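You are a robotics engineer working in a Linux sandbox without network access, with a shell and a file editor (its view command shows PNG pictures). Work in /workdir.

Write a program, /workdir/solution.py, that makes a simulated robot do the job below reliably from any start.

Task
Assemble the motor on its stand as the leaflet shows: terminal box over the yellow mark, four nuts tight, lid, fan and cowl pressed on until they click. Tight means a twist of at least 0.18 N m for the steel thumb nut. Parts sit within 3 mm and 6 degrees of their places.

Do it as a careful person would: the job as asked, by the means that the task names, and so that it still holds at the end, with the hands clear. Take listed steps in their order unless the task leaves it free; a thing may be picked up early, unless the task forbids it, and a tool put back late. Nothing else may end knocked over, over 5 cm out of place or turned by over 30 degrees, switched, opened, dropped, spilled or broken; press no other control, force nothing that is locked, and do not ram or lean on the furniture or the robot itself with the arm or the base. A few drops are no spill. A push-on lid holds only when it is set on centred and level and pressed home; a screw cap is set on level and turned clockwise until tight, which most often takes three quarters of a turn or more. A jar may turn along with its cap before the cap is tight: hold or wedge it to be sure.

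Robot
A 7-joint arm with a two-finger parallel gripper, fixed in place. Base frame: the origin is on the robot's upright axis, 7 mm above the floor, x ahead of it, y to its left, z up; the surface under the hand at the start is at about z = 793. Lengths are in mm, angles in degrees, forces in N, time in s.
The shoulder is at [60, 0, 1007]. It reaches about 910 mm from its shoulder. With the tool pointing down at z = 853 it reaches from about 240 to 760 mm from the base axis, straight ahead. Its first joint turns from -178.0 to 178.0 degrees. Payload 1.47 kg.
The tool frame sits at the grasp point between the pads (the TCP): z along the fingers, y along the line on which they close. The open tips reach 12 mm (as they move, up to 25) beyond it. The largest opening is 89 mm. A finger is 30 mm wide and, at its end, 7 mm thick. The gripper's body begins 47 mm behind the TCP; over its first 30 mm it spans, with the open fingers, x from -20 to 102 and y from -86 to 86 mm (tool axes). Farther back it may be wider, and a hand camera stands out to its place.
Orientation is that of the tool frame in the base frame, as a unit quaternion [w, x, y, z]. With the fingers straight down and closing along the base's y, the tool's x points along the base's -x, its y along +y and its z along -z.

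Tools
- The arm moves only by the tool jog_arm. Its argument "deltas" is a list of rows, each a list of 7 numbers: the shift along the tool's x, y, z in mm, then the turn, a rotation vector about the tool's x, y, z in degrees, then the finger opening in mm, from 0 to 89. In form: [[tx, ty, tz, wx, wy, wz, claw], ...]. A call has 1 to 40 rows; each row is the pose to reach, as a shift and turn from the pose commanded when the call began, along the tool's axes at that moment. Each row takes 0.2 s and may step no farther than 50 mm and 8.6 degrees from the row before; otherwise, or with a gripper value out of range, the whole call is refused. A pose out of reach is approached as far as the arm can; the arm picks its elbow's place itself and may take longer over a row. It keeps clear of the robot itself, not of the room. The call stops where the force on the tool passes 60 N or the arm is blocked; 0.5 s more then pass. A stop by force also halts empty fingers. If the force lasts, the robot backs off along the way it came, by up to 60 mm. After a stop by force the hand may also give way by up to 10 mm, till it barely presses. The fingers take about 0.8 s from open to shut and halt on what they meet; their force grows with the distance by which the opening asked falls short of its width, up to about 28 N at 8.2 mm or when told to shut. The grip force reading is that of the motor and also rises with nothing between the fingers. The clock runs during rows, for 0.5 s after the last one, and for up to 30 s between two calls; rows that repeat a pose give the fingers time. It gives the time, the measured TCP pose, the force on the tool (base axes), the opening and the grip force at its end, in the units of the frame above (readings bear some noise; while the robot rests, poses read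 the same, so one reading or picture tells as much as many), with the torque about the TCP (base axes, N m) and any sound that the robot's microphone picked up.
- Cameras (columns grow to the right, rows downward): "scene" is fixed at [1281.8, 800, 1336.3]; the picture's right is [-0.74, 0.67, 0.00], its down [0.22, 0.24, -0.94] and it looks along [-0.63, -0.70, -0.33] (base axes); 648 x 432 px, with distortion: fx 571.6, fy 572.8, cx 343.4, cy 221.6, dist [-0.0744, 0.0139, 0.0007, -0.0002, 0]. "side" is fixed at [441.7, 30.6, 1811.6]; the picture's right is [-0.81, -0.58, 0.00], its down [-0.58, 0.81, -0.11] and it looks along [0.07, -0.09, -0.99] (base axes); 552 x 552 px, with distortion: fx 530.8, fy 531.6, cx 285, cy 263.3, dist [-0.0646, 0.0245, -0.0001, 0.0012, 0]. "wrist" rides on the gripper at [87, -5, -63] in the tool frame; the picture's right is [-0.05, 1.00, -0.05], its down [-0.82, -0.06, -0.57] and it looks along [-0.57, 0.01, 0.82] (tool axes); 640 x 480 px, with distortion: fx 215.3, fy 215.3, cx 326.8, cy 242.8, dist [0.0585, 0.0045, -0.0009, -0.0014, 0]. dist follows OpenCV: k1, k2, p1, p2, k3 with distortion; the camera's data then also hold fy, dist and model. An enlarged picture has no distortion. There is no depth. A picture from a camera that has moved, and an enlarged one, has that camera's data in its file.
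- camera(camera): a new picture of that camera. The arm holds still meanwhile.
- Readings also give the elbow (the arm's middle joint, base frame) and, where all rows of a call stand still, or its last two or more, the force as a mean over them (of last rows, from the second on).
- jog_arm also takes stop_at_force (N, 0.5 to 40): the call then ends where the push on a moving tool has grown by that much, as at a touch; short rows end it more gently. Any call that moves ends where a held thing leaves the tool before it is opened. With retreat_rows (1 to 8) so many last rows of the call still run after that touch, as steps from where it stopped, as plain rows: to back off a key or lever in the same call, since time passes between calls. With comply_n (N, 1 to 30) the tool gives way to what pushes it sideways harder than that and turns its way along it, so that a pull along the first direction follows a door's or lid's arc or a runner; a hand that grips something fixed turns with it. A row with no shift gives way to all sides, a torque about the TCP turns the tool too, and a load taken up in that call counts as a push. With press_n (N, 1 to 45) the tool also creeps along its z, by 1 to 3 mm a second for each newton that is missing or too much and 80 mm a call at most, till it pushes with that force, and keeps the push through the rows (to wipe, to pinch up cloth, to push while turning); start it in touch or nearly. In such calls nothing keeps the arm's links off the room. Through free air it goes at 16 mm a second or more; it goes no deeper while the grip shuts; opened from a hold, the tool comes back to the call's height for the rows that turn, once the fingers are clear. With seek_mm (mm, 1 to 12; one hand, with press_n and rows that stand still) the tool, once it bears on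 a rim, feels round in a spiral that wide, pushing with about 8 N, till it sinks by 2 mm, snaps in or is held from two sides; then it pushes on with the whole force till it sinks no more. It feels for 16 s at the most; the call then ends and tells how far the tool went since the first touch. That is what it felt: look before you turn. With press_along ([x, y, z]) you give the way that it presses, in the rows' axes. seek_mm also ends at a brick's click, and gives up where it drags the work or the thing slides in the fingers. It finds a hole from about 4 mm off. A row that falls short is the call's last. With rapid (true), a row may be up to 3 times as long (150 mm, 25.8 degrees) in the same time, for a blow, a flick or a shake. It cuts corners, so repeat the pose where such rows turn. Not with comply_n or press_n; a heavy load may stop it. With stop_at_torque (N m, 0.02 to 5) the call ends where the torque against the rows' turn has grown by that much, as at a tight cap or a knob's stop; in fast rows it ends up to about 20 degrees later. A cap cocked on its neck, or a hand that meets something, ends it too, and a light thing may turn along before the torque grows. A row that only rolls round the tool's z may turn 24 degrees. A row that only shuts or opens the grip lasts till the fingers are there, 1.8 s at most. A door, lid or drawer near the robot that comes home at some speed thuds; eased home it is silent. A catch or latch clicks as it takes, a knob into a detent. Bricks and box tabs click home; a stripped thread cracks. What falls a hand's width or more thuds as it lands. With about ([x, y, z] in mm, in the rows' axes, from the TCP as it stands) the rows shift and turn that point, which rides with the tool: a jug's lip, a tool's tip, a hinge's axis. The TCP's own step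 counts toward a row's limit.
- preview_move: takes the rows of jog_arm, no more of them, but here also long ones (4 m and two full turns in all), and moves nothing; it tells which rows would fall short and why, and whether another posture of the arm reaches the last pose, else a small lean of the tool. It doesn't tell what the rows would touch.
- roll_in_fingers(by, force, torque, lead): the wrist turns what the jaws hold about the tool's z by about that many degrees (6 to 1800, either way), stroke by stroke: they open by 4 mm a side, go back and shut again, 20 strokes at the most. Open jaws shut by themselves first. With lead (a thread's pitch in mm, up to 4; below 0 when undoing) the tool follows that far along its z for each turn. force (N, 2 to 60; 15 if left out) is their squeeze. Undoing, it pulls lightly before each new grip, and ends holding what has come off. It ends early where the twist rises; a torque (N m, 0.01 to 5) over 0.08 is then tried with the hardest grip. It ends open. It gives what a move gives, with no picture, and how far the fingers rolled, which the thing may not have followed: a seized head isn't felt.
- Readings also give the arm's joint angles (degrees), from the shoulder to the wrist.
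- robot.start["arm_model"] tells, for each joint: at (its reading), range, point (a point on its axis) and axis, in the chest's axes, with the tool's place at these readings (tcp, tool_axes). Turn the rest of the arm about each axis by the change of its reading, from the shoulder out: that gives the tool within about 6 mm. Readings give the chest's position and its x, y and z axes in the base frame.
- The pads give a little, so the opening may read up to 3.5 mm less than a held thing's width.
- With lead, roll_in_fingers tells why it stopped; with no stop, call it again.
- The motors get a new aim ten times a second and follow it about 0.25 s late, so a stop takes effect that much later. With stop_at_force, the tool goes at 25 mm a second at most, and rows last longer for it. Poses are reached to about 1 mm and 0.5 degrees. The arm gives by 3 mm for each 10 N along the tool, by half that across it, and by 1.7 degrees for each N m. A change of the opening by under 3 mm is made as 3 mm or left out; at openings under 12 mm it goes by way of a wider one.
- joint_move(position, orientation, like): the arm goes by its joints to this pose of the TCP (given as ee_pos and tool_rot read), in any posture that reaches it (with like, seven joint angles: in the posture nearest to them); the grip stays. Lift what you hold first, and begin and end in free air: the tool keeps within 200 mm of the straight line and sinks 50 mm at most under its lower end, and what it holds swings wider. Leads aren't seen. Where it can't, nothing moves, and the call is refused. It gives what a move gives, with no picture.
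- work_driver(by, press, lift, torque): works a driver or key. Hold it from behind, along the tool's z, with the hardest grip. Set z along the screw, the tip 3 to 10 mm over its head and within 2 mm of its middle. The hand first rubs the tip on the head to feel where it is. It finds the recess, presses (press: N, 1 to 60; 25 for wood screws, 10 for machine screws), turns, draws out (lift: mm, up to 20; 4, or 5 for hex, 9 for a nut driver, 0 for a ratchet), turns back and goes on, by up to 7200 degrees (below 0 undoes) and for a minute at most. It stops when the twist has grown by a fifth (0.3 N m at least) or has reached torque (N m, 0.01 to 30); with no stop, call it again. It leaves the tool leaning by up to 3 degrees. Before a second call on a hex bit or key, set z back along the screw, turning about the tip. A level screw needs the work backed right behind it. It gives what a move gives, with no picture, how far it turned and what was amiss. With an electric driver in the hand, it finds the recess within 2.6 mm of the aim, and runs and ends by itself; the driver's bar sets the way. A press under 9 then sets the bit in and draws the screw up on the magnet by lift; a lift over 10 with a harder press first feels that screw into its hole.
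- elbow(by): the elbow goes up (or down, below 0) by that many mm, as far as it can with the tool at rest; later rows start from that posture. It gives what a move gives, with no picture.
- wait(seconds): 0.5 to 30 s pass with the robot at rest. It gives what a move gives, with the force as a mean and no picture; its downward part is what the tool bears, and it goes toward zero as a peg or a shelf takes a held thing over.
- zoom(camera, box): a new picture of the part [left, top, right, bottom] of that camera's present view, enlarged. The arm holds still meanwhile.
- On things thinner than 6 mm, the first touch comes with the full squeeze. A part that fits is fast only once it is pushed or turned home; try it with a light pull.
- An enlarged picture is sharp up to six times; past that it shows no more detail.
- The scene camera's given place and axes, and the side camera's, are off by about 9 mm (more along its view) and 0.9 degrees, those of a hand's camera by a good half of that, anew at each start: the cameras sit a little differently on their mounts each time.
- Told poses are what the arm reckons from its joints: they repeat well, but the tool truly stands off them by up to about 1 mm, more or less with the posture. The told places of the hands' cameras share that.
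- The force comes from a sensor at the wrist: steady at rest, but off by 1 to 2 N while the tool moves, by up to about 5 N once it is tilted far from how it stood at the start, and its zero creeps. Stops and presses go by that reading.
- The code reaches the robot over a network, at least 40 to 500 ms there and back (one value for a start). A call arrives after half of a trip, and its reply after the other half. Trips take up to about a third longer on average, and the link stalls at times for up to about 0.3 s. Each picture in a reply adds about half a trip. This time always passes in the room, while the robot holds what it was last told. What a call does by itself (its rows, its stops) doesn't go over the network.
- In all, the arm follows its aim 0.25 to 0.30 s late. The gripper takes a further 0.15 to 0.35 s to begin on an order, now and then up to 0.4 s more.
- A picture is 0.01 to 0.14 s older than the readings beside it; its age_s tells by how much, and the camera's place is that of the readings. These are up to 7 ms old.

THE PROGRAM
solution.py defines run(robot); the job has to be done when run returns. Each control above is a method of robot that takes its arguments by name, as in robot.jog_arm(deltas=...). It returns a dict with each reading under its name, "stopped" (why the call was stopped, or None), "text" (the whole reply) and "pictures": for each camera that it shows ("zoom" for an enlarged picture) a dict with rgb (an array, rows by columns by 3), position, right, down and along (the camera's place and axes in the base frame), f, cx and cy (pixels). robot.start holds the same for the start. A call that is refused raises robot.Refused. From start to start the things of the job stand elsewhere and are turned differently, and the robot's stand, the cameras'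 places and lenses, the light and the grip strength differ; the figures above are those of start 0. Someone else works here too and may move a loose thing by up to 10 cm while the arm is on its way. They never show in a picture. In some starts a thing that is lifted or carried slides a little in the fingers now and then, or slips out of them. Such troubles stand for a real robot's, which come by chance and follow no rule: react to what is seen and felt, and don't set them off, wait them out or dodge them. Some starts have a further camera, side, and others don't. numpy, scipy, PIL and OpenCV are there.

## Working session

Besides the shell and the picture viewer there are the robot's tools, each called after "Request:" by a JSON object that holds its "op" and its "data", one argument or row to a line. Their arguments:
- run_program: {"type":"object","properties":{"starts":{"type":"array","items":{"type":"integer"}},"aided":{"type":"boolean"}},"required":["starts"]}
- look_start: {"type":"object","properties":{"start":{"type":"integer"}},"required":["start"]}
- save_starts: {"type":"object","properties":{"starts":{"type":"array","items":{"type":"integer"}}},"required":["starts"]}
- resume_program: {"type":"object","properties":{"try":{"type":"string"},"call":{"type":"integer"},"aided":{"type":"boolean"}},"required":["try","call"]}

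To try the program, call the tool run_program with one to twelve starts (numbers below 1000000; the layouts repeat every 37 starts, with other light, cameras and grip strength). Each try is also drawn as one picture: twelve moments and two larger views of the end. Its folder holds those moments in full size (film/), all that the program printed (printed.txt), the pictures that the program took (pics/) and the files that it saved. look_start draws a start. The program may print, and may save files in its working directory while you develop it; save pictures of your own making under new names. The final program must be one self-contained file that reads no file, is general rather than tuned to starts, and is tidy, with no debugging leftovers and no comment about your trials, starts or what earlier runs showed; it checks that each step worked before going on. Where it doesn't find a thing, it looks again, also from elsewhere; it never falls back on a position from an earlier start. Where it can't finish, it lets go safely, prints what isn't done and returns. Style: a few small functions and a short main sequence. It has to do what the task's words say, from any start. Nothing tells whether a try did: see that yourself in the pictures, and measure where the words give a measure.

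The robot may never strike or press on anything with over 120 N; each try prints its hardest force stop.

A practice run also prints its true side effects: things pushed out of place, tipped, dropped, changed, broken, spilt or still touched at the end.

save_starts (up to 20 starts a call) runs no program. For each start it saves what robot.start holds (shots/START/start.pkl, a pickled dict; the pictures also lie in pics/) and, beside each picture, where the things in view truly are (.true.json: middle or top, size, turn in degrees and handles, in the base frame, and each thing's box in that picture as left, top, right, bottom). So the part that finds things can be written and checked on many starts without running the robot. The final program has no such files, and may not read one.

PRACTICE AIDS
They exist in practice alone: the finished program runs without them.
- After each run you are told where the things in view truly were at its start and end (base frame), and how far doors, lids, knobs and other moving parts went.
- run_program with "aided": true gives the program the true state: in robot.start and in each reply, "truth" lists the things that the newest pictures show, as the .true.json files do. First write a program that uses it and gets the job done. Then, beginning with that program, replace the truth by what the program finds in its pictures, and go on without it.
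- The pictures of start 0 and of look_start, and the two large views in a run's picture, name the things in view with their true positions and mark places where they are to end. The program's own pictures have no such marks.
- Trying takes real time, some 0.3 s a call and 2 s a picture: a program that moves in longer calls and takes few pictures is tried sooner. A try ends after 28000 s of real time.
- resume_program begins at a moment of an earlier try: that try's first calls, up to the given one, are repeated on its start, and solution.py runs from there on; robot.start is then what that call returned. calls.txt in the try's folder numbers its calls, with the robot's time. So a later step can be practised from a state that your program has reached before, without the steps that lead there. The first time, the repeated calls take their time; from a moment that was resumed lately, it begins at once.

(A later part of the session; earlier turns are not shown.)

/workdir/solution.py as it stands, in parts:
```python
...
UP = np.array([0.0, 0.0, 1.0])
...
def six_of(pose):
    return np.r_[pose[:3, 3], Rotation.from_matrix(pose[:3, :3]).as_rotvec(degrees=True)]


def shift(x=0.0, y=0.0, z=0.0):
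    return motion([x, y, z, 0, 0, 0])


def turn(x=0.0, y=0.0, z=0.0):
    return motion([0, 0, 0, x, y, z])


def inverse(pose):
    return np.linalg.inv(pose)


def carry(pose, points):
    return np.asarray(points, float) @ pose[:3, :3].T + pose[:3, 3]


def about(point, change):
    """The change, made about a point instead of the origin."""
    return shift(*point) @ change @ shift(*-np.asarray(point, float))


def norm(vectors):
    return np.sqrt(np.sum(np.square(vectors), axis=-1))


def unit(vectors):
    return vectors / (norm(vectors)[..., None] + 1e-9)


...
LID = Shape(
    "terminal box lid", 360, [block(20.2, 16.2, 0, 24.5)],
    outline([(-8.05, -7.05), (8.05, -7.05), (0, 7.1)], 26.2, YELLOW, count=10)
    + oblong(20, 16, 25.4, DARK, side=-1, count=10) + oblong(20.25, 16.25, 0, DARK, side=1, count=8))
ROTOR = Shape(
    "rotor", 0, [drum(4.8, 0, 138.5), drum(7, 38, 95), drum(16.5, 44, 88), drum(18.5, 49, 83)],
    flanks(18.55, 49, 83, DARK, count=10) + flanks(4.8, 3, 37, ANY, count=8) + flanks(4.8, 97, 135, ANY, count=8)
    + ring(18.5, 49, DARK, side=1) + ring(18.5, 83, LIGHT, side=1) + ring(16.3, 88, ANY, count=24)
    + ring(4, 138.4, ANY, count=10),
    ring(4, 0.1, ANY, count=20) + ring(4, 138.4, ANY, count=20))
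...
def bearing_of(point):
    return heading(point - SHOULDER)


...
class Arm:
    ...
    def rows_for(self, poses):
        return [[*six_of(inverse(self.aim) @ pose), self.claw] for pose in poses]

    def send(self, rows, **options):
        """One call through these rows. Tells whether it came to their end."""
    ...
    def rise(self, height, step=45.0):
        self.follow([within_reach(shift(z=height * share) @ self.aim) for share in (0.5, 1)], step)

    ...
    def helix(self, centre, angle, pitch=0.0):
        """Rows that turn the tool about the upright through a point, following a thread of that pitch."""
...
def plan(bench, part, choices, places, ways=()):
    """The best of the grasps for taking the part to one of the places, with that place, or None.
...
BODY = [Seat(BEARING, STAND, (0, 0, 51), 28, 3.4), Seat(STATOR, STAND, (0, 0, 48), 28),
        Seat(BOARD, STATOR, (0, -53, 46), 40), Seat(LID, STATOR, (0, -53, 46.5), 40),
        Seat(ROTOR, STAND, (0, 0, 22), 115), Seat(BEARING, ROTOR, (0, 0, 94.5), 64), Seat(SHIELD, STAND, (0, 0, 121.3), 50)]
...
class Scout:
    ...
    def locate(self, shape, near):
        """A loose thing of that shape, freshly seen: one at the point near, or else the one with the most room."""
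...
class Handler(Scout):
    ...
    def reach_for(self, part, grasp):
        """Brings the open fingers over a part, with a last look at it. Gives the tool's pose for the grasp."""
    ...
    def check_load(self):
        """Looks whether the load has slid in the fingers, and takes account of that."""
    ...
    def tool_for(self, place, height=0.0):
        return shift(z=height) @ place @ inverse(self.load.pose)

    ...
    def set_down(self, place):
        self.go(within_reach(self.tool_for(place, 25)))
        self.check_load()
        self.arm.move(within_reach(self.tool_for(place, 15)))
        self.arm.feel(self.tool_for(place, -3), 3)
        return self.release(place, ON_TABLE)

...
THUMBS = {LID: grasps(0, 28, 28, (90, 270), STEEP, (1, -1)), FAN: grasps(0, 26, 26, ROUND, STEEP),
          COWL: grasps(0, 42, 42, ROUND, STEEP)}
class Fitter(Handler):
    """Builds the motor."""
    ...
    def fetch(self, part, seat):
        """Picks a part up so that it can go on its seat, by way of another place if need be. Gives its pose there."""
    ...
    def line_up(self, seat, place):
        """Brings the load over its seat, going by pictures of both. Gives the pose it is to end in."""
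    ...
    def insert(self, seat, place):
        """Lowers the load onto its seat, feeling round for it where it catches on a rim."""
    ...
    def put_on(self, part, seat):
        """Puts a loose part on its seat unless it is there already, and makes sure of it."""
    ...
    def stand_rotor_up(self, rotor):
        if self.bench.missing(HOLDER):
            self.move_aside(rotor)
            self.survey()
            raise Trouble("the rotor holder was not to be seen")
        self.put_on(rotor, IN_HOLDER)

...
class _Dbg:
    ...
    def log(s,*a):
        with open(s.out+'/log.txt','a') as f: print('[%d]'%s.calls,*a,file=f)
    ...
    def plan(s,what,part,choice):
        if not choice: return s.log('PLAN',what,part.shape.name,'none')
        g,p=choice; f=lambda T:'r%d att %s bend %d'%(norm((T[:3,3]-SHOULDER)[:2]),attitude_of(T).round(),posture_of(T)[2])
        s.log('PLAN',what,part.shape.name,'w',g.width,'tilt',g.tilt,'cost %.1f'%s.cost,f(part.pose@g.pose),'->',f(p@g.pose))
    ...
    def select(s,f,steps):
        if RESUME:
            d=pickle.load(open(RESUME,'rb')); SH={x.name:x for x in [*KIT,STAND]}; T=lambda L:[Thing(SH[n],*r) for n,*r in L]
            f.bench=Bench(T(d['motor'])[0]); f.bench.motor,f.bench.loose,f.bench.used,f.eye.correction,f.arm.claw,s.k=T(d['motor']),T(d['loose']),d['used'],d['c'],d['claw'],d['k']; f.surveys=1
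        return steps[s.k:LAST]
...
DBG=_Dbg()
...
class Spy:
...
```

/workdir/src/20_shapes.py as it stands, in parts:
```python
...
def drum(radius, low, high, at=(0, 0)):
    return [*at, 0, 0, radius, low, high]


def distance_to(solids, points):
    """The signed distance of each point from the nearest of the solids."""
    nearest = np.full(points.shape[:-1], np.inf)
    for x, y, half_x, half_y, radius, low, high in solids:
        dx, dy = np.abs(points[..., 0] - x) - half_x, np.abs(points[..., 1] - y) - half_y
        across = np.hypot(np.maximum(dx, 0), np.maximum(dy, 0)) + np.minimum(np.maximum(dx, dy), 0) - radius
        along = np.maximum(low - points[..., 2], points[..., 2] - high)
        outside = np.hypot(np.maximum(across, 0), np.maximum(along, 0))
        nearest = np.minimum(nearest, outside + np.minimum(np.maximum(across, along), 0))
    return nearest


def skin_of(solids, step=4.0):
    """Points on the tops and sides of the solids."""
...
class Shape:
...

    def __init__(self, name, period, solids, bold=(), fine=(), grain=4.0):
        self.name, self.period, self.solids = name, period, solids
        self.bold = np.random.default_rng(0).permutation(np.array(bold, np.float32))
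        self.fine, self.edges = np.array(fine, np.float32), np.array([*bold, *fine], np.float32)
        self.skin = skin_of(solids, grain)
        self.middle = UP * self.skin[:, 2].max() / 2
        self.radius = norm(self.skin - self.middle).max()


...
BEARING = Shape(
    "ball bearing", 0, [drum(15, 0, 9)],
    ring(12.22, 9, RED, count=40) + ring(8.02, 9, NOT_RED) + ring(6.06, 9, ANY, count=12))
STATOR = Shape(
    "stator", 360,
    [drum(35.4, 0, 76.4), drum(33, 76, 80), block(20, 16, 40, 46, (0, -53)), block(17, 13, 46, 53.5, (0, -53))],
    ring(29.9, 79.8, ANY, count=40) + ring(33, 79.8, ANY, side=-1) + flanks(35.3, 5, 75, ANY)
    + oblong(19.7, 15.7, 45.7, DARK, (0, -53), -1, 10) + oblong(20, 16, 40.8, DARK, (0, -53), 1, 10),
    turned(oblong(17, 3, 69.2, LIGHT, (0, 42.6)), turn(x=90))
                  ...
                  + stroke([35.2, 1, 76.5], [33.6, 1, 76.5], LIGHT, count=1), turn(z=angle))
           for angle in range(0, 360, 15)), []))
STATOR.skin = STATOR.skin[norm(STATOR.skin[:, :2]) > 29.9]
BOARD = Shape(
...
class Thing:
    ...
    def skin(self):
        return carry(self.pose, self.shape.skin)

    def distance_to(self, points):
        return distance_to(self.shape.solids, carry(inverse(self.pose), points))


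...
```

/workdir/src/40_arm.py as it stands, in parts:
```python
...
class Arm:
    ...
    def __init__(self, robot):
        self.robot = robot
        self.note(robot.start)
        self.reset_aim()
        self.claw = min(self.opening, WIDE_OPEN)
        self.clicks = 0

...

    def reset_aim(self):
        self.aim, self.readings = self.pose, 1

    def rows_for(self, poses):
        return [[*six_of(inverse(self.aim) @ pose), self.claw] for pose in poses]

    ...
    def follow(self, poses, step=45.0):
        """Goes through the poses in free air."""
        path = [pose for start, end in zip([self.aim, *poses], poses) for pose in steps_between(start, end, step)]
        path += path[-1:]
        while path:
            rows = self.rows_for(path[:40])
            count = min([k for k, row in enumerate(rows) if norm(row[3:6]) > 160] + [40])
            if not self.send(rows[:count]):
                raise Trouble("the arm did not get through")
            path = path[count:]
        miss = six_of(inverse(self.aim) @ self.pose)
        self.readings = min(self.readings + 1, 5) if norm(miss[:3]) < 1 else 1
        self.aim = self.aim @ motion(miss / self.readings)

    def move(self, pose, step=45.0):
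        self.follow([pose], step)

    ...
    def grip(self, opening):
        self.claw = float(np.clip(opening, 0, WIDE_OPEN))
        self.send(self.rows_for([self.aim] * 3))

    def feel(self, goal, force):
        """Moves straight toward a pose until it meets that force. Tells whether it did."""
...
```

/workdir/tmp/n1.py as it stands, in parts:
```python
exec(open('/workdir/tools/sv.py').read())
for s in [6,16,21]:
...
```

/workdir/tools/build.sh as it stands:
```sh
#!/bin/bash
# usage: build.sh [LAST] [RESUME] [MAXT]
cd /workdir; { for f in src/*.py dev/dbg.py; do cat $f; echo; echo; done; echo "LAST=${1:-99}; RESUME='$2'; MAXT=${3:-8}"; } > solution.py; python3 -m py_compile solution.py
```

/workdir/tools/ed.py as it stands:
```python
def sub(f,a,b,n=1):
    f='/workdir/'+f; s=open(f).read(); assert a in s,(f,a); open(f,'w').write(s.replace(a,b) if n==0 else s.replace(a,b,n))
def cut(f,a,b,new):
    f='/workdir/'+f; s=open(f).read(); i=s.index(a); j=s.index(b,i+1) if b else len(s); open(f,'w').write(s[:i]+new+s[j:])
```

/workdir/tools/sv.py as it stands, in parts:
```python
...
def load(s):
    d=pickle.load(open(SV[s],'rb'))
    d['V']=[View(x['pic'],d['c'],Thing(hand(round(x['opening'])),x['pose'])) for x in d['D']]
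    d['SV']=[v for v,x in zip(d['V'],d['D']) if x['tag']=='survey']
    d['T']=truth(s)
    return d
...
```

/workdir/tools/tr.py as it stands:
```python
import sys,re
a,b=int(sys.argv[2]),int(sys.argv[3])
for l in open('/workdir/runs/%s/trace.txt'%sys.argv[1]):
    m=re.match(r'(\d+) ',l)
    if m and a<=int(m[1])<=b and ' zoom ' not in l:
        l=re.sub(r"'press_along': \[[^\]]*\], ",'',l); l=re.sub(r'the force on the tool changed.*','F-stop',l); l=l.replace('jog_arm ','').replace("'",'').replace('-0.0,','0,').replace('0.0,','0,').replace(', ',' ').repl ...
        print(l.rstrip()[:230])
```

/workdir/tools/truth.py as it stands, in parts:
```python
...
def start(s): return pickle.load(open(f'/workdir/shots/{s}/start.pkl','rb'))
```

```bash
cd /workdir && grep -h -o "the force on the tool changed.*" runs/0*/trace.txt runs/0*/printed.txt | awk '{print length($0) " " $0}' | sort -n | tail -3; grep -h -o "it sank and.*" runs/0*/trace.txt | tail -1; grep -h -o "passed its limit.*" runs/0*/trace.txt runs/0*/log.txt | tail -2; python3 tools/tr.py 019_start25 76 84
```

```text
287 the force on the tool changed by as much as was asked; the commanded pose now lies on the row's line, as far along as the tool got", 'stopped in row 12': "the force on the tool changed by as much as was asked; the commanded pose now lies on the row's line, as far along as the tool got"}
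287 the force on the tool changed by as much as was asked; the commanded pose now lies on the row's line, as far along as the tool got", 'stopped in row 15': "the force on the tool changed by as much as was asked; the commanded pose now lies on the row's line, as far along as the tool got"}
287 the force on the tool changed by as much as was asked; the commanded pose now lies on the row's line, as far along as the tool got", 'stopped in row 19': "the force on the tool changed by as much as was asked; the commanded pose now lies on the row's line, as far along as the tool got"}
it sank and bears again, or is held from two sides; the commanded pose is now the measured one'}
passed its limit at 69 N (the readings are from after the stop); the commanded pose is now the measured one'}
passed its limit at 69 N (the readings are from after the stop); the commanded pose is now the measured one'}
76 {n: 5 d: [0 0 -22.0 0 0 0 0.0]} -> 188.5 [329.1 168.7 853.1] F [-0.1 -0.3 -0.4] [0.06 -0.01 -0.01] o 27.9 28.2 [22 -19 10 157 5 42 54] {}
77 {n: 29 d: [-97.1 -179.1 -112.4 0.2 0.3 -101.3 0.0]} -> 195.3 [317.8 373.1 964.3] F [-0.1 -0.3 0.1] [0.05 0 -0.01] o 27.9 27.9 [40 -3 15 121 1 62 -21] {}
80 {n: 2 d: [1.8 2.1 -2.2 0 -0.1 -2.4 0.0]} -> 197.6 [320.2 373.9 966.6] F [-0.2 -0.2 -0.2] [0.04 -0.01 -0.02] o 27.9 27.9 [40 -3 15 120 1 62 -23] {}
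81 {force: 5 n: 22 d: [0.1 -0.2 42.5 0 0 -0.1 0.0]} -> 202.7 [320.9 374.2 932.2] F [-0.1 -0.4 0.6] [0.05 0 -0.01] o 27.9 27.5 [40 0 15 124 0 57 -23] {stopped in row 21: "F-stop
82 {press_n: 8 seek_mm: 3 n: 3 d: [0 0 0 0 0 0 0.0]} -> 207.9 [322.0 371.2 924.9] F [-0.16 -0.7 6.44] [0.05 0 -0.01] o 27.9 27.5 [40 0 15 125 0 55 -24] {the tool went since the first touch: [1.1 -4.0 -7.1] stopped in row 3: it san
83 {n: 3 d: [0 0 0 0 0 0 35.9]} -> 209.5 [322.1 371.2 924.9] F [-0.05 -0.28 0.03] [0.03 0 -0.01] o 36.0 0.1 [40 0 15 125 0 55 -24] {}
84 {n: 5 d: [0 0 -55.0 0 0 0 35.9]} -> 211.3 [321.8 371.1 979.9] F [0.1 -0.1 -0.1] [0.03 0.02 -0.01] o 36.0 0.0 [39 -4 15 119 1 64 -25] {}
```

```bash
cd /workdir && cat > tmp/e.py <<'E'
import sys; sys.path.insert(0,'/workdir/tools')
from ed import *
A='src/40_arm.py'; S='src/20_shapes.py'
cut(A,'        miss = six_of(inverse(self.aim) @ self.pose)','    def move(','''        if norm(six_of(inverse(self.aim) @ self.pose)) > 1.7: DBG.log('MISS', six_of(inverse(self.aim) @ self.pose))  #DBG

''')
cut(A,'    def reset_aim','    def rows_for','')
sub(A,'self.reset_aim()','self.aim = self.pose',0)
sub(S,'''def distance_to(solids, points):''','''def distance_to(solids, points):''')
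sub(S,'''fine=(), grain=4.0):
        self.name, self.period, self.solids = name, period, solids''','''fine=(), hollows=(), grain=4.0):
        self.name, self.period, self.solids, self.hollows = name, period, solids, hollows''')
sub(S,'''        self.skin = skin_of(solids, grain)
''','''        skin = skin_of(solids, grain)
        self.skin = skin[distance_to(hollows, skin) > 0]
''')
sub(S,'''           for angle in range(0, 360, 15)), []))
STATOR.skin = STATOR.skin[norm(STATOR.skin[:, :2]) > 29.9]''','''           for angle in range(0, 360, 15)), []),
    hollows=[drum(29.9, 62, 99), drum(20, -9, 99)])''')
sub(S,'''        return distance_to(self.shape.solids, carry(inverse(self.pose), points))''','''        local = carry(inverse(self.pose), points)
        return np.maximum(distance_to(self.shape.solids, local), -distance_to(self.shape.hollows, local))''')
E
python3 tmp/e.py; cat > dev/exp2.py <<'E'
def run(robot):
    robot=Spy(robot); f=Fitter(robot); DBG.select(f,[]); a=f.arm; seat=BODY[5]
    place=f.line_up(seat,f.fetch(f.locate(BEARING,np.zeros(3)),seat))
    gap=lambda:(a.pose@f.load.pose)[2,3]-place[2,3]
    for r,ang in [(0,0),(0.7,0),(0.7,180),(1.2,90),(1.2,270),(1.2,0),(1.2,180),(1.8,0),(1.8,90),(1.8,180),(1.8,270),(2.5,0),(2.5,180)]:
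        P=shift(*carry(turn(z=ang),[r,0,0]))@place
        a.move(f.tool_for(P,50),10); w=a.force[2]
        if w<-2.5: print('STUCK'); break
        st=a.feel(f.tool_for(P,30),5); print(r,ang,'w',w,st,'gap %.1f'%gap(),a.force,(a.pose@f.load.pose-place)[:2,3])
        if st:
            a.move(shift(z=-2)@a.aim); a.grip(0); print('    push: gap %.1f'%gap(),a.force,a.torque)
E
tools/build.sh 99 /workdir/runs/019_start25/st07_c154.pkl; cat dev/exp2.py >> solution.py
```

```text
(no output)
```

Request:
{"op": "resume_program", "data": {
  "try": "019_start25",
  "call": 154
}}

```text
start 25: the program ran to its end; ended at 467 s after 42 calls; force stops 0; side effects: mo bearing0 is still touched; picture: runs/021_start25/film.png
truly, at the start (base frame, mm): ball bearing middle [2.0, 605.0, 803.0], turned -61.0 degrees; ball bearing middle [158.0, 482.0, 803.0], turned 32.0 degrees; stator middle [219.0, 601.0, 838.0], turned 94.0 degrees; rotor middle [380.0, 556.0, 817.0], turned 73.0 degrees; end shield middle [453.0, 289.0, 808.0], turned 163.0 degrees; terminal board middle [332.0, 167.0, 809.0], turned -115.0 degrees; steel thumb nut middle [365.0, 207.0, 806.0], turned -73.0 degrees; steel thumb nut middle [339.0, 254.0, 806.0], turned 76.0 degrees; steel thumb nut middle [161.0, 425.0, 806.0], turned -69.0 degrees; steel thumb nut middle [101.0, 631.0, 806.0], turned 121.0 degrees; terminal box lid middle [77.0, 401.0, 811.0], turned -118.0 degrees; cooling fan middle [539.0, 358.0, 810.0], turned 102.0 degrees; fan cowl middle [187.0, 314.0, 818.0], turned -152.0 degrees
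truly, at the end (base frame, mm): ball bearing middle [329.0, 428.0, 963.0], turned -147.0 degrees; ball bearing middle [331.0, 427.0, 854.0], turned -2.0 degrees; stator middle [328.0, 411.0, 886.0], turned -11.0 degrees; rotor middle [332.0, 428.0, 889.0], turned -133.0 degrees; end shield middle [453.0, 289.0, 808.0], turned 163.0 degrees; terminal board middle [322.0, 375.0, 903.0], turned -12.0 degrees; steel thumb nut middle [365.0, 207.0, 806.0], turned -73.0 degrees; steel thumb nut middle [339.0, 254.0, 806.0], turned 76.0 degrees; steel thumb nut middle [161.0, 425.0, 806.0], turned -69.0 degrees; steel thumb nut middle [101.0, 631.0, 806.0], turned 121.0 degrees; terminal box lid middle [321.0, 376.0, 906.0], turned -11.0 degrees; cooling fan middle [539.0, 358.0, 810.0], turned 102.0 degrees; fan cowl middle [187.0, 314.0, 818.0], turned -152.0 degrees; motor stand middle [331.0, 428.0, 870.0], turned -14.0 degrees; leaflet middle [515.0, 679.0, 931.0], turned -40.0 degrees
0 0 w -0.4 False gap 30.0 [ 0.3 -0.2 -0.3] [0.07 0.2 ]
0.7 0 w -0.5 False gap 30.0 [-0.1  0.  -0.2] [ 0.47 -0.3 ]
0.7 180 w -0.2 False gap 29.8 [ 0.3  0.  -0.2] [-0.53  0.2 ]
1.2 90 w -0.2 False gap 30.0 [ 0.4 -0.7 -0.4] [0.11 0.89]
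1.2 270 w -0.3 False gap 30.3 [ 0.2  0.5 -0.1] [ 0.17 -1.1 ]
1.2 0 w -0.3 False gap 29.7 [-0.3 -0.2 -0.2] [ 0.71 -0.11]
1.2 180 w -0.2 False gap 30.0 [ 0.4 -0.1  0. ] [-1.03  0.2 ]
1.8 0 w -0.3 False gap 29.5 [-0.5  0.3  0.2] [ 1.21 -0.11]
1.8 90 w -0.5 False gap 29.7 [ 0.1 -0.8 -0.3] [-0.09  1.39]
1.8 180 w -0.2 False gap 30.1 [ 0.5 -0.1 -0.5] [-1.33 -0.4 ]
1.8 270 w -0.4 False gap 30.3 [ 0.   0.6 -0.1] [ 0.27 -1.9 ]
2.5 0 w -0.4 False gap 30.1 [-0.8 -0.1 -0.3] [ 1.91 -0.31]
2.5 180 w -0.3 True gap 43.5 [-0.1 -0.1  0.7] [-1.89 -0.11]
    push: gap 43.5 [-0.22 -0.38  3.19] [ 0.   -0.02 -0.02]
```

```bash
cd /workdir && tools/build.sh 99 /workdir/runs/019_start26/st07_c173.pkl; cat dev/exp2.py >> solution.py
```

```text
(no output)
```

Request:
{"op": "resume_program", "data": {
  "try": "019_start26",
  "call": 173
}}

```text
start 26: the program ran to its end; ended at 461 s after 19 calls; force stops 0; side effects: mo bearing1 is still touched; picture: runs/022_start26/film.png
truly, at the start (base frame, mm): ball bearing middle [108.0, 545.0, 799.0], turned 82.0 degrees; ball bearing middle [165.0, 368.0, 799.0], turned -6.0 degrees; stator middle [-16.0, 533.0, 835.0], turned 1.0 degrees; rotor middle [98.0, 474.0, 813.0], turned 45.0 degrees; end shield middle [327.0, 313.0, 804.0], turned -41.0 degrees; terminal board middle [86.0, 379.0, 806.0], turned 108.0 degrees; steel thumb nut middle [129.0, 587.0, 803.0], turned -64.0 degrees; steel thumb nut middle [145.0, 407.0, 803.0], turned 131.0 degrees; steel thumb nut middle [54.0, 649.0, 803.0], turned 25.0 degrees; steel thumb nut middle [350.0, 232.0, 803.0], turned 104.0 degrees; terminal box lid middle [425.0, 355.0, 808.0], turned -157.0 degrees; cooling fan middle [252.0, 227.0, 807.0], turned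 -16.0 degrees; fan cowl middle [513.0, 429.0, 815.0], turned -167.0 degrees; motor stand middle [295.0, 491.0, 867.0], turned -92.0 degrees
truly, at the end (base frame, mm): ball bearing middle [295.0, 491.0, 850.0], turned 85.0 degrees; ball bearing middle [296.0, 492.0, 964.0], turned -81.0 degrees; stator middle [278.0, 491.0, 883.0], turned -90.0 degrees; rotor middle [295.0, 491.0, 893.0], turned 167.0 degrees; end shield middle [327.0, 313.0, 804.0], turned -41.0 degrees; terminal board middle [242.0, 490.0, 900.0], turned 91.0 degrees; steel thumb nut middle [129.0, 587.0, 803.0], turned -64.0 degrees; steel thumb nut middle [145.0, 407.0, 803.0], turned 131.0 degrees; steel thumb nut middle [54.0, 649.0, 803.0], turned 25.0 degrees; steel thumb nut middle [350.0, 232.0, 803.0], turned 104.0 degrees; terminal box lid middle [242.0, 490.0, 902.0], turned -89.0 degrees; cooling fan middle [252.0, 227.0, 807.0], turned -16.0 degrees; fan cowl middle [513.0, 429.0, 815.0], turned -167.0 degrees; motor stand middle [295.0, 491.0, 867.0], turned -92.0 degrees; leaflet middle [546.0, 666.0, 928.0], turned -50.0 degrees
0 0 w 0.3 True gap 41.0 [-0.9  0.   1. ] [-0.1   0.24]
    push: gap 41.0 [-1.03 -0.65  3.69] [-0.02 -0.07  0.02]
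STUCK
```

```bash
cd /workdir && grep -l -i "bearing" runs/00*/printed.txt runs/01[0-4]*/printed.txt; grep -i -h -B3 -A3 "put ball" runs/00*/printed.txt runs/01[0-4]*/printed.txt | cut -c1-200 | tail -40
```

```text
runs/003_start0/printed.txt
runs/004_start26/printed.txt
runs/006_start26/printed.txt
runs/008_start26/printed.txt
runs/009_start26/printed.txt
runs/012_start26/printed.txt
 slip6 [ 0.81 -1.38 -1.89  0.01  0.1   0.  ]
[23] fit005 ball bearing [297.79 490.52 858.5 ] yaw -111.6 tilt 0.1 match 0.97
 slip3 [ 0.01  0.63  0.    0.    0.   -0.02]
[25] put ball bearing [-0.39  1.    2.5   0.02  0.2   0.12] [1.76 1.32 0.34] [-0.01 -0.03  0.01]
[28] fit006 ball bearing [295.55 490.68 844.61] yaw -91.4 tilt 0.1 match 0.98
 check [-0.05 -0.43 -1.49  0.13 -0.05  0.  ] [([295.0, 491.0, 850.0], -110.0, 0, array([50.9, 59.9]))]
[28] saved b
--
 slip6 [ 0.82  0.55 -0.17 -0.16 -0.64  0.  ]
[24] fit005 ball bearing [297.06 489.93 858.9 ] yaw -112.1 tilt 0.2 match 0.98
 slip3 [ 0.66  0.75  0.   -0.   -0.    0.04]
[26] put ball bearing [ 0.31  0.12  3.6  -0.05  0.06 -0.11] [-0.71 -0.43  0.11] [0.03 0.   0.  ]
[29] fit006 ball bearing [294.92 490.7  845.78] yaw -92.4 tilt 0.3 match 0.98
 check [-0.17 -0.69 -0.22  0.27 -0.11 -0.  ] [([295.0, 491.0, 850.0], -108.0, 0, array([51., 60.]))]
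[29] saved b
--
 slip6 [ 0.34 -0.21 -0.16 -0.35  0.02  0.  ]
[12] fit004 ball bearing [296.13 489.98 962.9 ] yaw 24.2 tilt 0.5 match 0.96
 slip3 [ 0.5  -0.23  0.    0.   -0.   -0.03]
[14] put ball bearing [-0.19 -0.1  -1.3   0.35  0.07 -0.34] [-0.22 -0.32  2.59] [ 0.06 -0.02  0.01]
[17] fit005 ball bearing [296.08 490.59 910.94] yaw -92.4 tilt 0.3 match 0.80
 check [-0.11  0.46 -1.06  0.25 -0.1   0.  ] [([296.0, 491.0, 915.0], 24.0, 0, array([116., 125.]))]
[17] saved k
```

```bash
cd /workdir && cat > dev/exp2.py <<'E'
def run(robot):
    robot=Spy(robot); f=Fitter(robot); DBG.select(f,[]); a=f.arm; seat=BODY[5]
    place=f.line_up(seat,f.fetch(f.locate(BEARING,np.zeros(3)),seat))
    gap=lambda:(a.pose@f.load.pose)[2,3]-place[2,3]
    def tr():
        robot.camera(camera='wrist'); print([(t['name'][:6],t['centre'],t['yaw'],t['tilt'],t['foot_top_z']) for t in DBG.truth if t['name'] in('rotor','ball bearing')])
    P=place
    a.move(f.tool_for(P,50),10); tr()
    for g in (44,43,42,41,40,39,38,37,36,35,34,33,32,31,30):
        a.send(a.rows_for([f.tool_for(P,g)]*3)); print(g,'gap %.1f'%gap(),a.force,a.torque)
    tr()
    for k in range(4):
        a.send(a.helix(P[:3,3],6)); a.grip(0); print('twist gap %.1f'%gap(),a.force,a.torque)
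    tr()
E
tools/build.sh 99 /workdir/runs/019_start26/st07_c173.pkl; cat dev/exp2.py >> solution.py
```

```text
(no output)
```

Request:
{"op": "resume_program", "data": {
  "try": "019_start26",
  "call": 173,
  "aided": true
}}

```text
start 26: the program ran to its end; ended at 482 s after 41 calls; force stops 0; side effects: mo bearing1 is still touched; picture: runs/023_start26/film.png
truly, at the start (base frame, mm): ball bearing middle [108.0, 545.0, 799.0], turned 82.0 degrees; ball bearing middle [165.0, 368.0, 799.0], turned -6.0 degrees; stator middle [-16.0, 533.0, 835.0], turned 1.0 degrees; rotor middle [98.0, 474.0, 813.0], turned 45.0 degrees; end shield middle [327.0, 313.0, 804.0], turned -41.0 degrees; terminal board middle [86.0, 379.0, 806.0], turned 108.0 degrees; steel thumb nut middle [129.0, 587.0, 803.0], turned -64.0 degrees; steel thumb nut middle [145.0, 407.0, 803.0], turned 131.0 degrees; steel thumb nut middle [54.0, 649.0, 803.0], turned 25.0 degrees; steel thumb nut middle [350.0, 232.0, 803.0], turned 104.0 degrees; terminal box lid middle [425.0, 355.0, 808.0], turned -157.0 degrees; cooling fan middle [252.0, 227.0, 807.0], turned -16.0 degrees; fan cowl middle [513.0, 429.0, 815.0], turned -167.0 degrees; motor stand middle [295.0, 491.0, 867.0], turned -92.0 degrees
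truly, at the end (base frame, mm): ball bearing middle [296.0, 492.0, 953.0], turned -57.0 degrees; stator middle [279.0, 491.0, 883.0], turned -89.0 degrees; rotor middle [296.0, 492.0, 886.0], turned 177.0 degrees; end shield middle [327.0, 313.0, 804.0], turned -41.0 degrees; steel thumb nut middle [129.0, 587.0, 803.0], turned -64.0 degrees; steel thumb nut middle [145.0, 407.0, 803.0], turned 131.0 degrees; steel thumb nut middle [54.0, 649.0, 803.0], turned 25.0 degrees; steel thumb nut middle [350.0, 232.0, 803.0], turned 104.0 degrees; terminal box lid middle [242.0, 491.0, 902.0], turned -89.0 degrees; cooling fan middle [252.0, 227.0, 807.0], turned -16.0 degrees; fan cowl middle [513.0, 429.0, 815.0], turned -167.0 degrees; motor stand middle [295.0, 491.0, 867.0], turned -92.0 degrees; leaflet middle [546.0, 666.0, 928.0], turned -50.0 degrees
[('ball b', [296.0, 491.0, 965.0], -81.0, 0, [961.0, 970.0]), ('rotor', [295.0, 491.0, 886.0], 167.0, 0, [817.0, 955.0])]
44 gap 43.8 [-0.25  0.11 -0.21] [ 0.01 -0.01  0.01]
43 gap 42.6 [-0.33  0.   -0.11] [ 0.07 -0.05  0.01]
42 gap 41.5 [-0.19  0.08 -0.16] [ 0.02 -0.03  0.02]
41 gap 41.0 [-0.37  0.15  0.39] [ 0.06 -0.04  0.02]
40 gap 41.0 [-0.48 -0.01  2.15] [ 0.03 -0.04  0.02]
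39 gap 41.0 [-0.63 -0.35  3.94] [ 0.02 -0.03  0.02]
38 gap 41.0 [-0.3  -0.68  5.22] [0.02 0.04 0.02]
37 gap 41.0 [-1.14 -1.7   6.91] [-0.06  0.03  0.03]
36 gap 40.9 [-0.45 -1.62  8.04] [-0.04  0.    0.01]
35 gap 40.8 [-0.89 -0.95  9.2 ] [-0.01  0.01  0.01]
34 gap 40.8 [-0.68 -0.53 10.33] [-0.04  0.    0.01]
33 gap 40.7 [-0.94 -1.11 11.67] [-0.05 -0.03  0.02]
32 gap 38.1 [-0.91 -0.69  9.94] [-0.02 -0.08  0.01]
31 gap 38.1 [-0.93 -0.9  11.13] [ 0.   -0.08  0.01]
30 gap 38.1 [-0.88 -0.78 11.27] [ 0.03 -0.06  0.01]
[('ball b', [296.0, 492.0, 954.0], -81.0, 1, [950.0, 959.0]), ('rotor', [295.0, 492.0, 886.0], 167.0, 0, [817.0, 955.0])]
twist gap 37.7 [-0.83 -1.8  12.72] [ 0.02 -0.03  0.  ]
twist gap 37.4 [-1.3  -1.32 11.84] [-0.03 -0.02  0.01]
twist gap 37.1 [-0.87 -0.79 11.4 ] [-0.05  0.02  0.  ]
twist gap 36.9 [-0.78 -0.77 10.59] [0.04 0.03 0.01]
[('ball b', [296.0, 492.0, 953.0], -57.0, 0, [949.0, 958.0]), ('rotor', [296.0, 492.0, 886.0], 177.0, 1, [817.0, 955.0])]
```

```bash
cd /workdir && grep -n -i "bearing" runs/012_start26/printed.txt | head -5 | cut -c1-150; cat > dev/exp2.py <<'E'
def run(robot):
    robot=Spy(robot); f=Fitter(robot); DBG.select(f,[]); a=f.arm; seat=BODY[5]
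    place=f.line_up(seat,f.fetch(f.locate(BEARING,np.zeros(3)),seat))
    gap=lambda:(a.pose@f.load.pose)[2,3]-place[2,3]
    for yaw,x,y,t in [(0,0,0,0),(8,0,0,0),(16,0,0,0),(24,0,0,0),(32,0,0,0),(40,0,0,0),(0,1,0,0),(0,-1,0,0),(0,0,1,0),(0,0,-1,0),(0,0,0,1),(0,0,0,-1)]:
        P=shift(x,y)@place@turn(z=yaw)@turn(x=t)
        a.move(f.tool_for(P,47),10); w=a.force[2]
        if w<-2.5: print('STUCK'); break
        a.send(a.rows_for([f.tool_for(P,g) for g in (45,43,41,39.7,39.7,39.7,39.7)])); print(yaw,x,y,t,'gap %.1f'%gap(),a.force,a.torque)
E
tools/build.sh 99 /workdir/runs/019_start26/st07_c173.pkl; cat dev/exp2.py >> solution.py
```

```text
1:[4] fit001 ball bearing [108.74 544.13 795.  ] yaw 82.0 tilt 0.0 match 0.98
3:[8] fit002 ball bearing [108.41 544.05 795.  ] yaw 82.0 tilt 0.0 match 0.97
6:[12] fit003 ball bearing [295.97 489.93 962.75] yaw 24.2 tilt 0.1 match 0.96
8:[12] fit004 ball bearing [296.13 489.98 962.9 ] yaw 24.2 tilt 0.5 match 0.96
10:[14] put ball bearing [-0.19 -0.1  -1.3   0.35  0.07 -0.34] [-0.22 -0.32  2.59] [ 0.06 -0.02  0.01]
```

Request:
{"op": "resume_program", "data": {
  "try": "019_start26",
  "call": 173
}}

```text
start 26: the program ran to its end; ended at 462 s after 19 calls; force stops 0; side effects: mo bearing1 is still touched; picture: runs/024_start26/film.png
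truly, at the start (base frame, mm): ball bearing middle [108.0, 545.0, 799.0], turned 82.0 degrees; ball bearing middle [165.0, 368.0, 799.0], turned -6.0 degrees; stator middle [-16.0, 533.0, 835.0], turned 1.0 degrees; rotor middle [98.0, 474.0, 813.0], turned 45.0 degrees; end shield middle [327.0, 313.0, 804.0], turned -41.0 degrees; terminal board middle [86.0, 379.0, 806.0], turned 108.0 degrees; steel thumb nut middle [129.0, 587.0, 803.0], turned -64.0 degrees; steel thumb nut middle [145.0, 407.0, 803.0], turned 131.0 degrees; steel thumb nut middle [54.0, 649.0, 803.0], turned 25.0 degrees; steel thumb nut middle [350.0, 232.0, 803.0], turned 104.0 degrees; terminal box lid middle [425.0, 355.0, 808.0], turned -157.0 degrees; cooling fan middle [252.0, 227.0, 807.0], turned -16.0 degrees; fan cowl middle [513.0, 429.0, 815.0], turned -167.0 degrees; motor stand middle [295.0, 491.0, 867.0], turned -92.0 degrees
truly, at the end (base frame, mm): ball bearing middle [296.0, 492.0, 961.0], turned -64.0 degrees; stator middle [278.0, 491.0, 883.0], turned -90.0 degrees; rotor middle [295.0, 492.0, 890.0], turned -177.0 degrees; end shield middle [327.0, 313.0, 804.0], turned -41.0 degrees; steel thumb nut middle [129.0, 587.0, 803.0], turned -64.0 degrees; steel thumb nut middle [145.0, 407.0, 803.0], turned 131.0 degrees; steel thumb nut middle [54.0, 649.0, 803.0], turned 25.0 degrees; steel thumb nut middle [350.0, 232.0, 803.0], turned 104.0 degrees; terminal box lid middle [242.0, 490.0, 902.0], turned -89.0 degrees; cooling fan middle [252.0, 227.0, 807.0], turned -16.0 degrees; fan cowl middle [513.0, 429.0, 815.0], turned -167.0 degrees; motor stand middle [295.0, 491.0, 867.0], turned -92.0 degrees; leaflet middle [546.0, 666.0, 928.0], turned -50.0 degrees
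0 0 0 0 gap 41.1 [-1.11 -1.19  3.4 ] [-0.02 -0.04  0.01]
8 0 0 0 gap 40.9 [-0.84 -0.21  2.43] [0.07 0.03 0.02]
STUCK
```

```bash
cd /workdir && cat > dev/exp2.py <<'E'
def run(robot):
    robot=Spy(robot); f=Fitter(robot); DBG.select(f,[]); a=f.arm; seat=BODY[5]
    f.stand_rotor_up(f.locate(ROTOR,np.zeros(3)))
    for near in ([108,545,799],[165,368,799]):
        b=f.locate(BEARING,np.array(near)); place=f.line_up(seat,f.fetch(b,seat)); home=b.pose
        gap=lambda:(a.pose@f.load.pose)[2,3]-place[2,3]
        print(near,a.opening)
        for yaw in range(0,50,6):
            P=place@turn(z=yaw)
            a.move(f.tool_for(P,47),10)
            a.send(a.rows_for([f.tool_for(P,g) for g in (45,43,41,39.7,39.7,39.7,39.7)])); print(yaw,'gap %.1f'%gap(),a.force,a.torque,end=' ')
            a.move(f.tool_for(P,48),10); print('w',a.force[2])
            if a.force[2]<-2.5: print('STUCK'); return
        f.set_down(home)
E
tools/build.sh 99 /workdir/runs/019_start26/st02_c33.pkl; cat dev/exp2.py >> solution.py
```

```text
(no output)
```

Request:
{"op": "resume_program", "data": {
  "try": "019_start26",
  "call": 33
}}

```text
start 26: the program ran to its end; ended at 231 s after 91 calls; force stops 0; side effects: mo bearing1 is still touched; picture: runs/025_start26/film.png
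truly, at the start (base frame, mm): ball bearing middle [108.0, 545.0, 799.0], turned 82.0 degrees; ball bearing middle [165.0, 368.0, 799.0], turned -6.0 degrees; stator middle [-16.0, 533.0, 835.0], turned 1.0 degrees; rotor middle [98.0, 474.0, 813.0], turned 45.0 degrees; end shield middle [327.0, 313.0, 804.0], turned -41.0 degrees; terminal board middle [86.0, 379.0, 806.0], turned 108.0 degrees; steel thumb nut middle [129.0, 587.0, 803.0], turned -64.0 degrees; steel thumb nut middle [145.0, 407.0, 803.0], turned 131.0 degrees; steel thumb nut middle [54.0, 649.0, 803.0], turned 25.0 degrees; steel thumb nut middle [350.0, 232.0, 803.0], turned 104.0 degrees; terminal box lid middle [425.0, 355.0, 808.0], turned -157.0 degrees; cooling fan middle [252.0, 227.0, 807.0], turned -16.0 degrees; fan cowl middle [513.0, 429.0, 815.0], turned -167.0 degrees; motor stand middle [295.0, 491.0, 867.0], turned -92.0 degrees
truly, at the end (base frame, mm): ball bearing middle [109.0, 545.0, 799.0], turned 82.0 degrees; ball bearing middle [424.0, 451.0, 945.0], turned -48.0 degrees; stator middle [-16.0, 533.0, 835.0], turned 1.0 degrees; rotor middle [425.0, 451.0, 874.0], turned -149.0 degrees; end shield middle [327.0, 313.0, 804.0], turned -41.0 degrees; terminal board middle [86.0, 379.0, 806.0], turned 108.0 degrees; steel thumb nut middle [129.0, 587.0, 803.0], turned -64.0 degrees; steel thumb nut middle [145.0, 407.0, 803.0], turned 131.0 degrees; steel thumb nut middle [54.0, 649.0, 803.0], turned 25.0 degrees; steel thumb nut middle [350.0, 232.0, 803.0], turned 104.0 degrees; terminal box lid middle [425.0, 355.0, 808.0], turned -157.0 degrees; cooling fan middle [252.0, 227.0, 807.0], turned -16.0 degrees; fan cowl middle [513.0, 429.0, 815.0], turned -167.0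 degrees; motor stand middle [295.0, 491.0, 867.0], turned -92.0 degrees; leaflet middle [546.0, 666.0, 928.0], turned -50.0 degrees
[108, 545, 799] 29.6
0 gap 39.6 [-0.06  0.3  -0.32] [-0.06  0.01  0.01] w -0.2
6 gap 39.2 [-0.17 -0.05 -0.11] [ 0.01 -0.04  0.02] w -0.1
12 gap 39.6 [0.07 0.16 0.09] [-0.01  0.02  0.01] w 0.0
18 gap 39.1 [ 0.01  0.2  -0.05] [ 0.04 -0.01  0.01] w -0.3
24 gap 39.2 [-0.03  0.   -0.2 ] [ 0.06 -0.01  0.01] w -0.5
30 gap 39.8 [-0.09 -0.14  0.07] [ 0.02 -0.03  0.01] w -0.6
36 gap 39.3 [-0.11  0.31 -0.07] [-0.02 -0.01  0.01] w -0.2
42 gap 40.0 [-0.37  0.06 -0.26] [-0.01 -0.05  0.01] w -0.4
48 gap 39.7 [-0.22  0.29 -0.24] [ 0.04 -0.04  0.01] w -0.5
[165, 368, 799] 30.0
0 gap 41.5 [-0.98 -0.75  3.64] [ 0.01 -0.07  0.01] w -4.4
STUCK
```

```bash
cd /workdir && grep -H "took ball" runs/01[89]*/log.txt runs/025*/log.txt | cut -c1-80; grep -h "lifted" runs/00[89]*/printed.txt runs/012*/printed.txt | head; cat > dev/exp2.py <<'E'
def run(robot):
    robot=Spy(robot); f=Fitter(robot); DBG.select(f,[]); a=f.arm; seat=BODY[5]
    place=f.line_up(seat,f.fetch(f.locate(BEARING,np.zeros(3)),seat))
    gap=lambda:(a.pose@f.load.pose)[2,3]-place[2,3]
    P=place
    a.move(f.tool_for(P,45),10)
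    for g in range(38,-20,-3):
        a.send(a.rows_for([f.tool_for(P,g)]*4)); print(g,'gap %.1f'%gap(),a.force,a.torque,a.opening,a.heard)
        if a.force[2]>40: break
    f.check_load()
E
tools/build.sh 99 /workdir/runs/019_start26/st07_c173.pkl; cat dev/exp2.py >> solution.py
```

```text
runs/018_start0/log.txt:[41] took ball bearing opening 29.3 off [-0.64 -0.17  0.
runs/018_start25/log.txt:[41] took ball bearing opening 29.6 off [-0.7   0.    0
runs/018_start26/log.txt:[41] took ball bearing opening 30.0 off [-0.67 -0.17  0
runs/019_start0/log.txt:[41] took ball bearing opening 30.0 off [-0.11 -0.01  0.
runs/019_start25/log.txt:[41] took ball bearing opening 29.2 off [-0.1   0.01  0
runs/019_start25/log.txt:[162] took ball bearing opening 29.2 off [-0.6   0.14  
runs/019_start26/log.txt:[41] took ball bearing opening 29.6 off [-0.05  0.06  0
runs/019_start26/log.txt:[181] took ball bearing opening 30.0 off [-0.45  0.11  
runs/025_start26/log.txt:[35] took ball bearing opening 29.6 off [-0.36 -0.45 -0
runs/025_start26/log.txt:[83] took ball bearing opening 30.0 off [-0.83  0.03 -0
[21] lifted 29.6 [-0.19  0.2  -0.35] [-0.02 -0.04  0.01]
[36] lifted 0.0 [-0.37  0.19  0.2 ] [ 0.   -0.06  0.  ]
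[56] lifted 28.0 [-0.23 -0.01 -0.04] [ 0.03 -0.04  0.01]
[72] lifted 40.0 [-0.13  0.04 -0.03] [ 0.   -0.02  0.01]
[22] lifted 29.2 [ 0.04  0.14 -0.1 ] [-0.01  0.04  0.  ]
[38] lifted 70.8 [-0.44 -0.26 -8.69] [ 0.08 -0.06  0.01]
[58] lifted 28.0 [-0.06  0.18 -0.12] [-0.04 -0.01  0.01]
[75] lifted 40.0 [-0.36 -0.02  0.08] [ 0.01 -0.06  0.01]
[10] lifted 30.0 [-0.51 -0.3  -0.2 ] [ 0.07 -0.05  0.  ]
[26] lifted 66.0 [-0.17 -0.22 -0.93] [ 0.06 -0.02  0.01]
```

Request:
{"op": "resume_program", "data": {
  "try": "019_start26",
  "call": 173
}}

```text
start 26: the program ran to its end; ended at 484 s after 36 calls; force stops 0; side effects: mo bearing1 is still touched; picture: runs/026_start26/film.png
truly, at the start (base frame, mm): ball bearing middle [108.0, 545.0, 799.0], turned 82.0 degrees; ball bearing middle [165.0, 368.0, 799.0], turned -6.0 degrees; stator middle [-16.0, 533.0, 835.0], turned 1.0 degrees; rotor middle [98.0, 474.0, 813.0], turned 45.0 degrees; end shield middle [327.0, 313.0, 804.0], turned -41.0 degrees; terminal board middle [86.0, 379.0, 806.0], turned 108.0 degrees; steel thumb nut middle [129.0, 587.0, 803.0], turned -64.0 degrees; steel thumb nut middle [145.0, 407.0, 803.0], turned 131.0 degrees; steel thumb nut middle [54.0, 649.0, 803.0], turned 25.0 degrees; steel thumb nut middle [350.0, 232.0, 803.0], turned 104.0 degrees; terminal box lid middle [425.0, 355.0, 808.0], turned -157.0 degrees; cooling fan middle [252.0, 227.0, 807.0], turned -16.0 degrees; fan cowl middle [513.0, 429.0, 815.0], turned -167.0 degrees; motor stand middle [295.0, 491.0, 867.0], turned -92.0 degrees
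truly, at the end (base frame, mm): ball bearing middle [297.0, 494.0, 916.0], turned -81.0 degrees; stator middle [279.0, 492.0, 884.0], turned -89.0 degrees; rotor middle [296.0, 493.0, 886.0], turned 167.0 degrees; end shield middle [327.0, 313.0, 804.0], turned -41.0 degrees; steel thumb nut middle [129.0, 587.0, 803.0], turned -64.0 degrees; steel thumb nut middle [145.0, 407.0, 803.0], turned 131.0 degrees; steel thumb nut middle [54.0, 649.0, 803.0], turned 25.0 degrees; steel thumb nut middle [350.0, 232.0, 803.0], turned 104.0 degrees; terminal box lid middle [243.0, 492.0, 903.0], turned -89.0 degrees; cooling fan middle [252.0, 227.0, 807.0], turned -16.0 degrees; fan cowl middle [513.0, 429.0, 815.0], turned -167.0 degrees; motor stand middle [295.0, 491.0, 867.0], turned -92.0 degrees; leaflet middle [546.0, 666.0, 928.0], turned -50.0 degrees
38 gap 39.8 [-0.81 -0.65  3.84] [-0.04  0.03  0.01] 30.0 None
35 gap 39.8 [-1.01 -1.53  7.43] [-0.02  0.08  0.01] 30.0 None
32 gap 38.7 [-0.69 -1.35  9.53] [-0.03  0.1   0.01] 30.0 None
29 gap 38.6 [-0.97 -2.38 13.54] [-0.07  0.01  0.01] 30.0 None
26 gap 38.6 [-2.14 -3.3  17.62] [-0.05  0.02  0.01] 30.0 None
23 gap 36.5 [-2.44 -3.57 19.1 ] [-0.04  0.04  0.01] 30.0 None
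20 gap 36.1 [-3.   -4.72 22.68] [-0.09  0.08  0.01] 30.0 None
17 gap 33.7 [-3.22 -5.25 23.59] [-0.11  0.08  0.01] 30.0 None
14 gap 30.8 [-3.61 -5.7  23.48] [-0.09  0.04  0.  ] 30.0 None
11 gap 27.7 [-3.57 -5.7  23.23] [-0.1   0.02  0.01] 30.0 None
8 gap 24.6 [-2.05 -3.51 22.9 ] [-0.09  0.03  0.01] 30.0 None
5 gap 21.8 [-3.04 -5.11 23.58] [-0.15  0.11  0.01] 30.0 None
2 gap 19.4 [-2.27 -3.78 22.72] [-0.08  0.02  0.01] 30.0 None
-1 gap 16.0 [-3.5  -4.7  23.38] [-0.06  0.05  0.01] 30.0 None
-4 gap 12.9 [-3.45 -4.16 23.22] [-0.07  0.08  0.01] 30.0 None
-7 gap 9.9 [-3.57 -6.13 24.01] [-0.19  0.07  0.01] 30.0 None
-10 gap 7.5 [-4.35 -5.57 24.39] [-0.14  0.01  0.  ] 30.0 None
-13 gap 4.1 [-3.73 -5.81 24.25] [-0.09  0.13  0.01] 30.0 None
-16 gap 1.1 [-4.07 -7.16 25.13] [-0.26  0.07  0.01] 30.0 None
-19 gap -0.7 [-4.08 -7.64 26.16] [-0.15  0.09  0.01] 30.0 None
```

```bash
cd /workdir && cat > dev/exp2.py <<'E'
def run(robot):
    robot=Spy(robot); f=Fitter(robot); DBG.select(f,[]); a=f.arm; seat=BODY[3]
    part=f.put_on(f.locate(LID,np.zeros(3)),seat)
    choice = plan(f.bench, part, THUMBS[LID], [part.pose])
    inward=unit((f.bench.motor[0].middle-part.middle)*[1,1,0]); R=turn(z=-bearing_of(part.middle))[:3,:3]; print('inward',R@inward)
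    T=shift(*5*inward)@f.reach_for(part, choice[0]); a.move(shift(z=20)@T); a.grip(0); zero=a.force
    a.feel(shift(z=-8) @ T, 4); start=a.pose
    for F in (10,10,20,20,20,28,28,35,35,42,42,42):
        want=F*(0.25*inward-UP); miss=want+a.force-zero
        rot=np.eye(4); rot[:3,:3]=start[:3,:3]@a.pose[:3,:3].T
        a.send(a.rows_for([shift(*miss*[.2,.2,.6])@about(a.aim[:3,3],rot)@a.aim]*4))
        print(F,'want',R@want,'got',-R@(a.force-zero),'defl',R@(a.pose-a.aim)[:3,3],R@six_of(a.pose@inverse(a.aim))[3:],'pos',R@(a.pose-start)[:3,3],a.heard)
        if a.heard: break
    a.move(start,5)
    a.rise(50)
E
tools/build.sh 99 /workdir/runs/019_start0/st05_c85.pkl; cat dev/exp2.py >> solution.py
```

```text
(no output)
```

Request:
{"op": "resume_program", "data": {
  "try": "019_start0",
  "call": 85
}}

```text
start 0: the program ran to its end; ended at 286 s after 39 calls; force stops 0; side effects: none; picture: runs/027_start0/film.png
truly, at the start (base frame, mm): ball bearing middle [617.0, -275.0, 797.0], turned -115.0 degrees; ball bearing middle [553.0, -34.0, 797.0], turned 117.0 degrees; stator middle [811.0, -61.0, 833.0], turned 94.0 degrees; rotor middle [588.0, -286.0, 811.0], turned -168.0 degrees; end shield middle [391.0, -208.0, 802.0], turned 42.0 degrees; terminal board middle [370.0, -29.0, 804.0], turned -113.0 degrees; steel thumb nut middle [629.0, 29.0, 801.0], turned -12.0 degrees; steel thumb nut middle [746.0, 35.0, 801.0], turned 55.0 degrees; steel thumb nut middle [341.0, -110.0, 801.0], turned -83.0 degrees; steel thumb nut middle [423.0, -15.0, 801.0], turned -152.0 degrees; terminal box lid middle [423.0, -105.0, 806.0], turned -68.0 degrees; cooling fan middle [529.0, 72.0, 805.0], turned 98.0 degrees; fan cowl middle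 [471.0, -353.0, 813.0], turned 94.0 degrees; motor stand middle [590.0, -154.0, 865.0], turned -179.0 degrees; leaflet middle [737.0, -370.0, 926.0], turned -144.0 degrees
truly, at the end (base frame, mm): ball bearing middle [617.0, -275.0, 797.0], turned -115.0 degrees; ball bearing middle [593.0, -157.0, 848.0], turned 119.0 degrees; stator middle [592.0, -140.0, 881.0], turned -176.0 degrees; rotor middle [588.0, -287.0, 811.0], turned -168.0 degrees; end shield middle [391.0, -208.0, 802.0], turned 42.0 degrees; terminal board middle [589.0, -104.0, 898.0], turned -177.0 degrees; steel thumb nut middle [629.0, 29.0, 801.0], turned -12.0 degrees; steel thumb nut middle [746.0, 35.0, 801.0], turned 55.0 degrees; steel thumb nut middle [341.0, -110.0, 801.0], turned -83.0 degrees; steel thumb nut middle [423.0, -15.0, 801.0], turned -152.0 degrees; terminal box lid middle [589.0, -104.0, 901.0], turned -176.0 degrees; cooling fan middle [529.0, 72.0, 805.0], turned 98.0 degrees; fan cowl middle [471.0, -353.0, 813.0], turned 94.0 degrees; motor stand middle [592.0, -157.0, 865.0], turned -177.0 degrees; leaflet middle [737.0, -370.0, 926.0], turned -144.0 degrees
inward [ 0.23 -0.97  0.  ]
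10 want [  0.59  -2.43 -10.  ] got [ 5.2  -0.18 -9.06] defl [-1.18 -0.98  5.71] [-0.23  0.28  0.81] pos [ 0.53 -0.1   0.  ] None
10 want [  0.59  -2.43 -10.  ] got [ 3.48 -0.53 -8.91] defl [-0.14 -0.6   6.38] [-0.25  0.02  0.81] pos [ 0.65 -0.18  0.1 ] None
20 want [  1.17  -4.86 -20.  ] got [  5.79  -1.34 -17.88] defl [ 0.3   0.36 12.93] [-0.59 -0.31  0.82] pos [ 0.63 -0.08  0.  ] None
20 want [  1.17  -4.86 -20.  ] got [  5.43  -2.02 -19.81] defl [ 1.27  0.87 14.3 ] [-0.42 -0.28  0.82] pos [ 0.67 -0.28  0.1 ] None
20 want [  1.17  -4.86 -20.  ] got [  2.05  -2.49 -18.62] defl [ 2.02  1.42 14.42] [-0.13 -0.45  0.81] pos [ 0.57 -0.3   0.1 ] None
28 want [  1.64  -6.81 -28.  ] got [  8.04  -4.41 -27.67] defl [ 2.08  2.38 19.94] [-0.28 -0.9   0.82] pos [ 0.55 -0.2   0.  ] None
28 want [  1.64  -6.81 -28.  ] got [  4.81  -4.79 -26.87] defl [ 3.36  2.86 20.14] [-0.26 -1.32  0.98] pos [ 0.55 -0.2   0.  ] None
35 want [  2.05  -8.51 -35.  ] got [  5.1   -5.35 -33.32] defl [ 3.99  3.72 25.02] [-0.53 -1.55  1.15] pos [ 0.63 -0.08  0.  ] None
35 want [  2.05  -8.51 -35.  ] got [  4.72  -6.03 -34.9 ] defl [ 4.64  4.15 26.13] [-0.27 -1.57  1.3 ] pos [ 0.67 -0.28  0.1 ] None
42 want [  2.46 -10.21 -42.  ] got [  6.92  -7.53 -40.43] defl [ 5.07  5.09 30.29] [-0.49 -1.7   1.47] pos [ 0.65 -0.18  0.  ] None
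42 want [  2.46 -10.21 -42.  ] got [  6.58  -8.49 -41.72] defl [ 5.96  5.62 31.23] [-0.61 -1.9   1.63] pos [ 0.65 -0.18  0.  ] None
42 want [  2.46 -10.21 -42.  ] got [  3.09  -8.72 -40.56] defl [ 6.79  5.97 31.4 ] [-0.8  -2.19  1.47] pos [ 0.65 -0.18  0.  ] None
```

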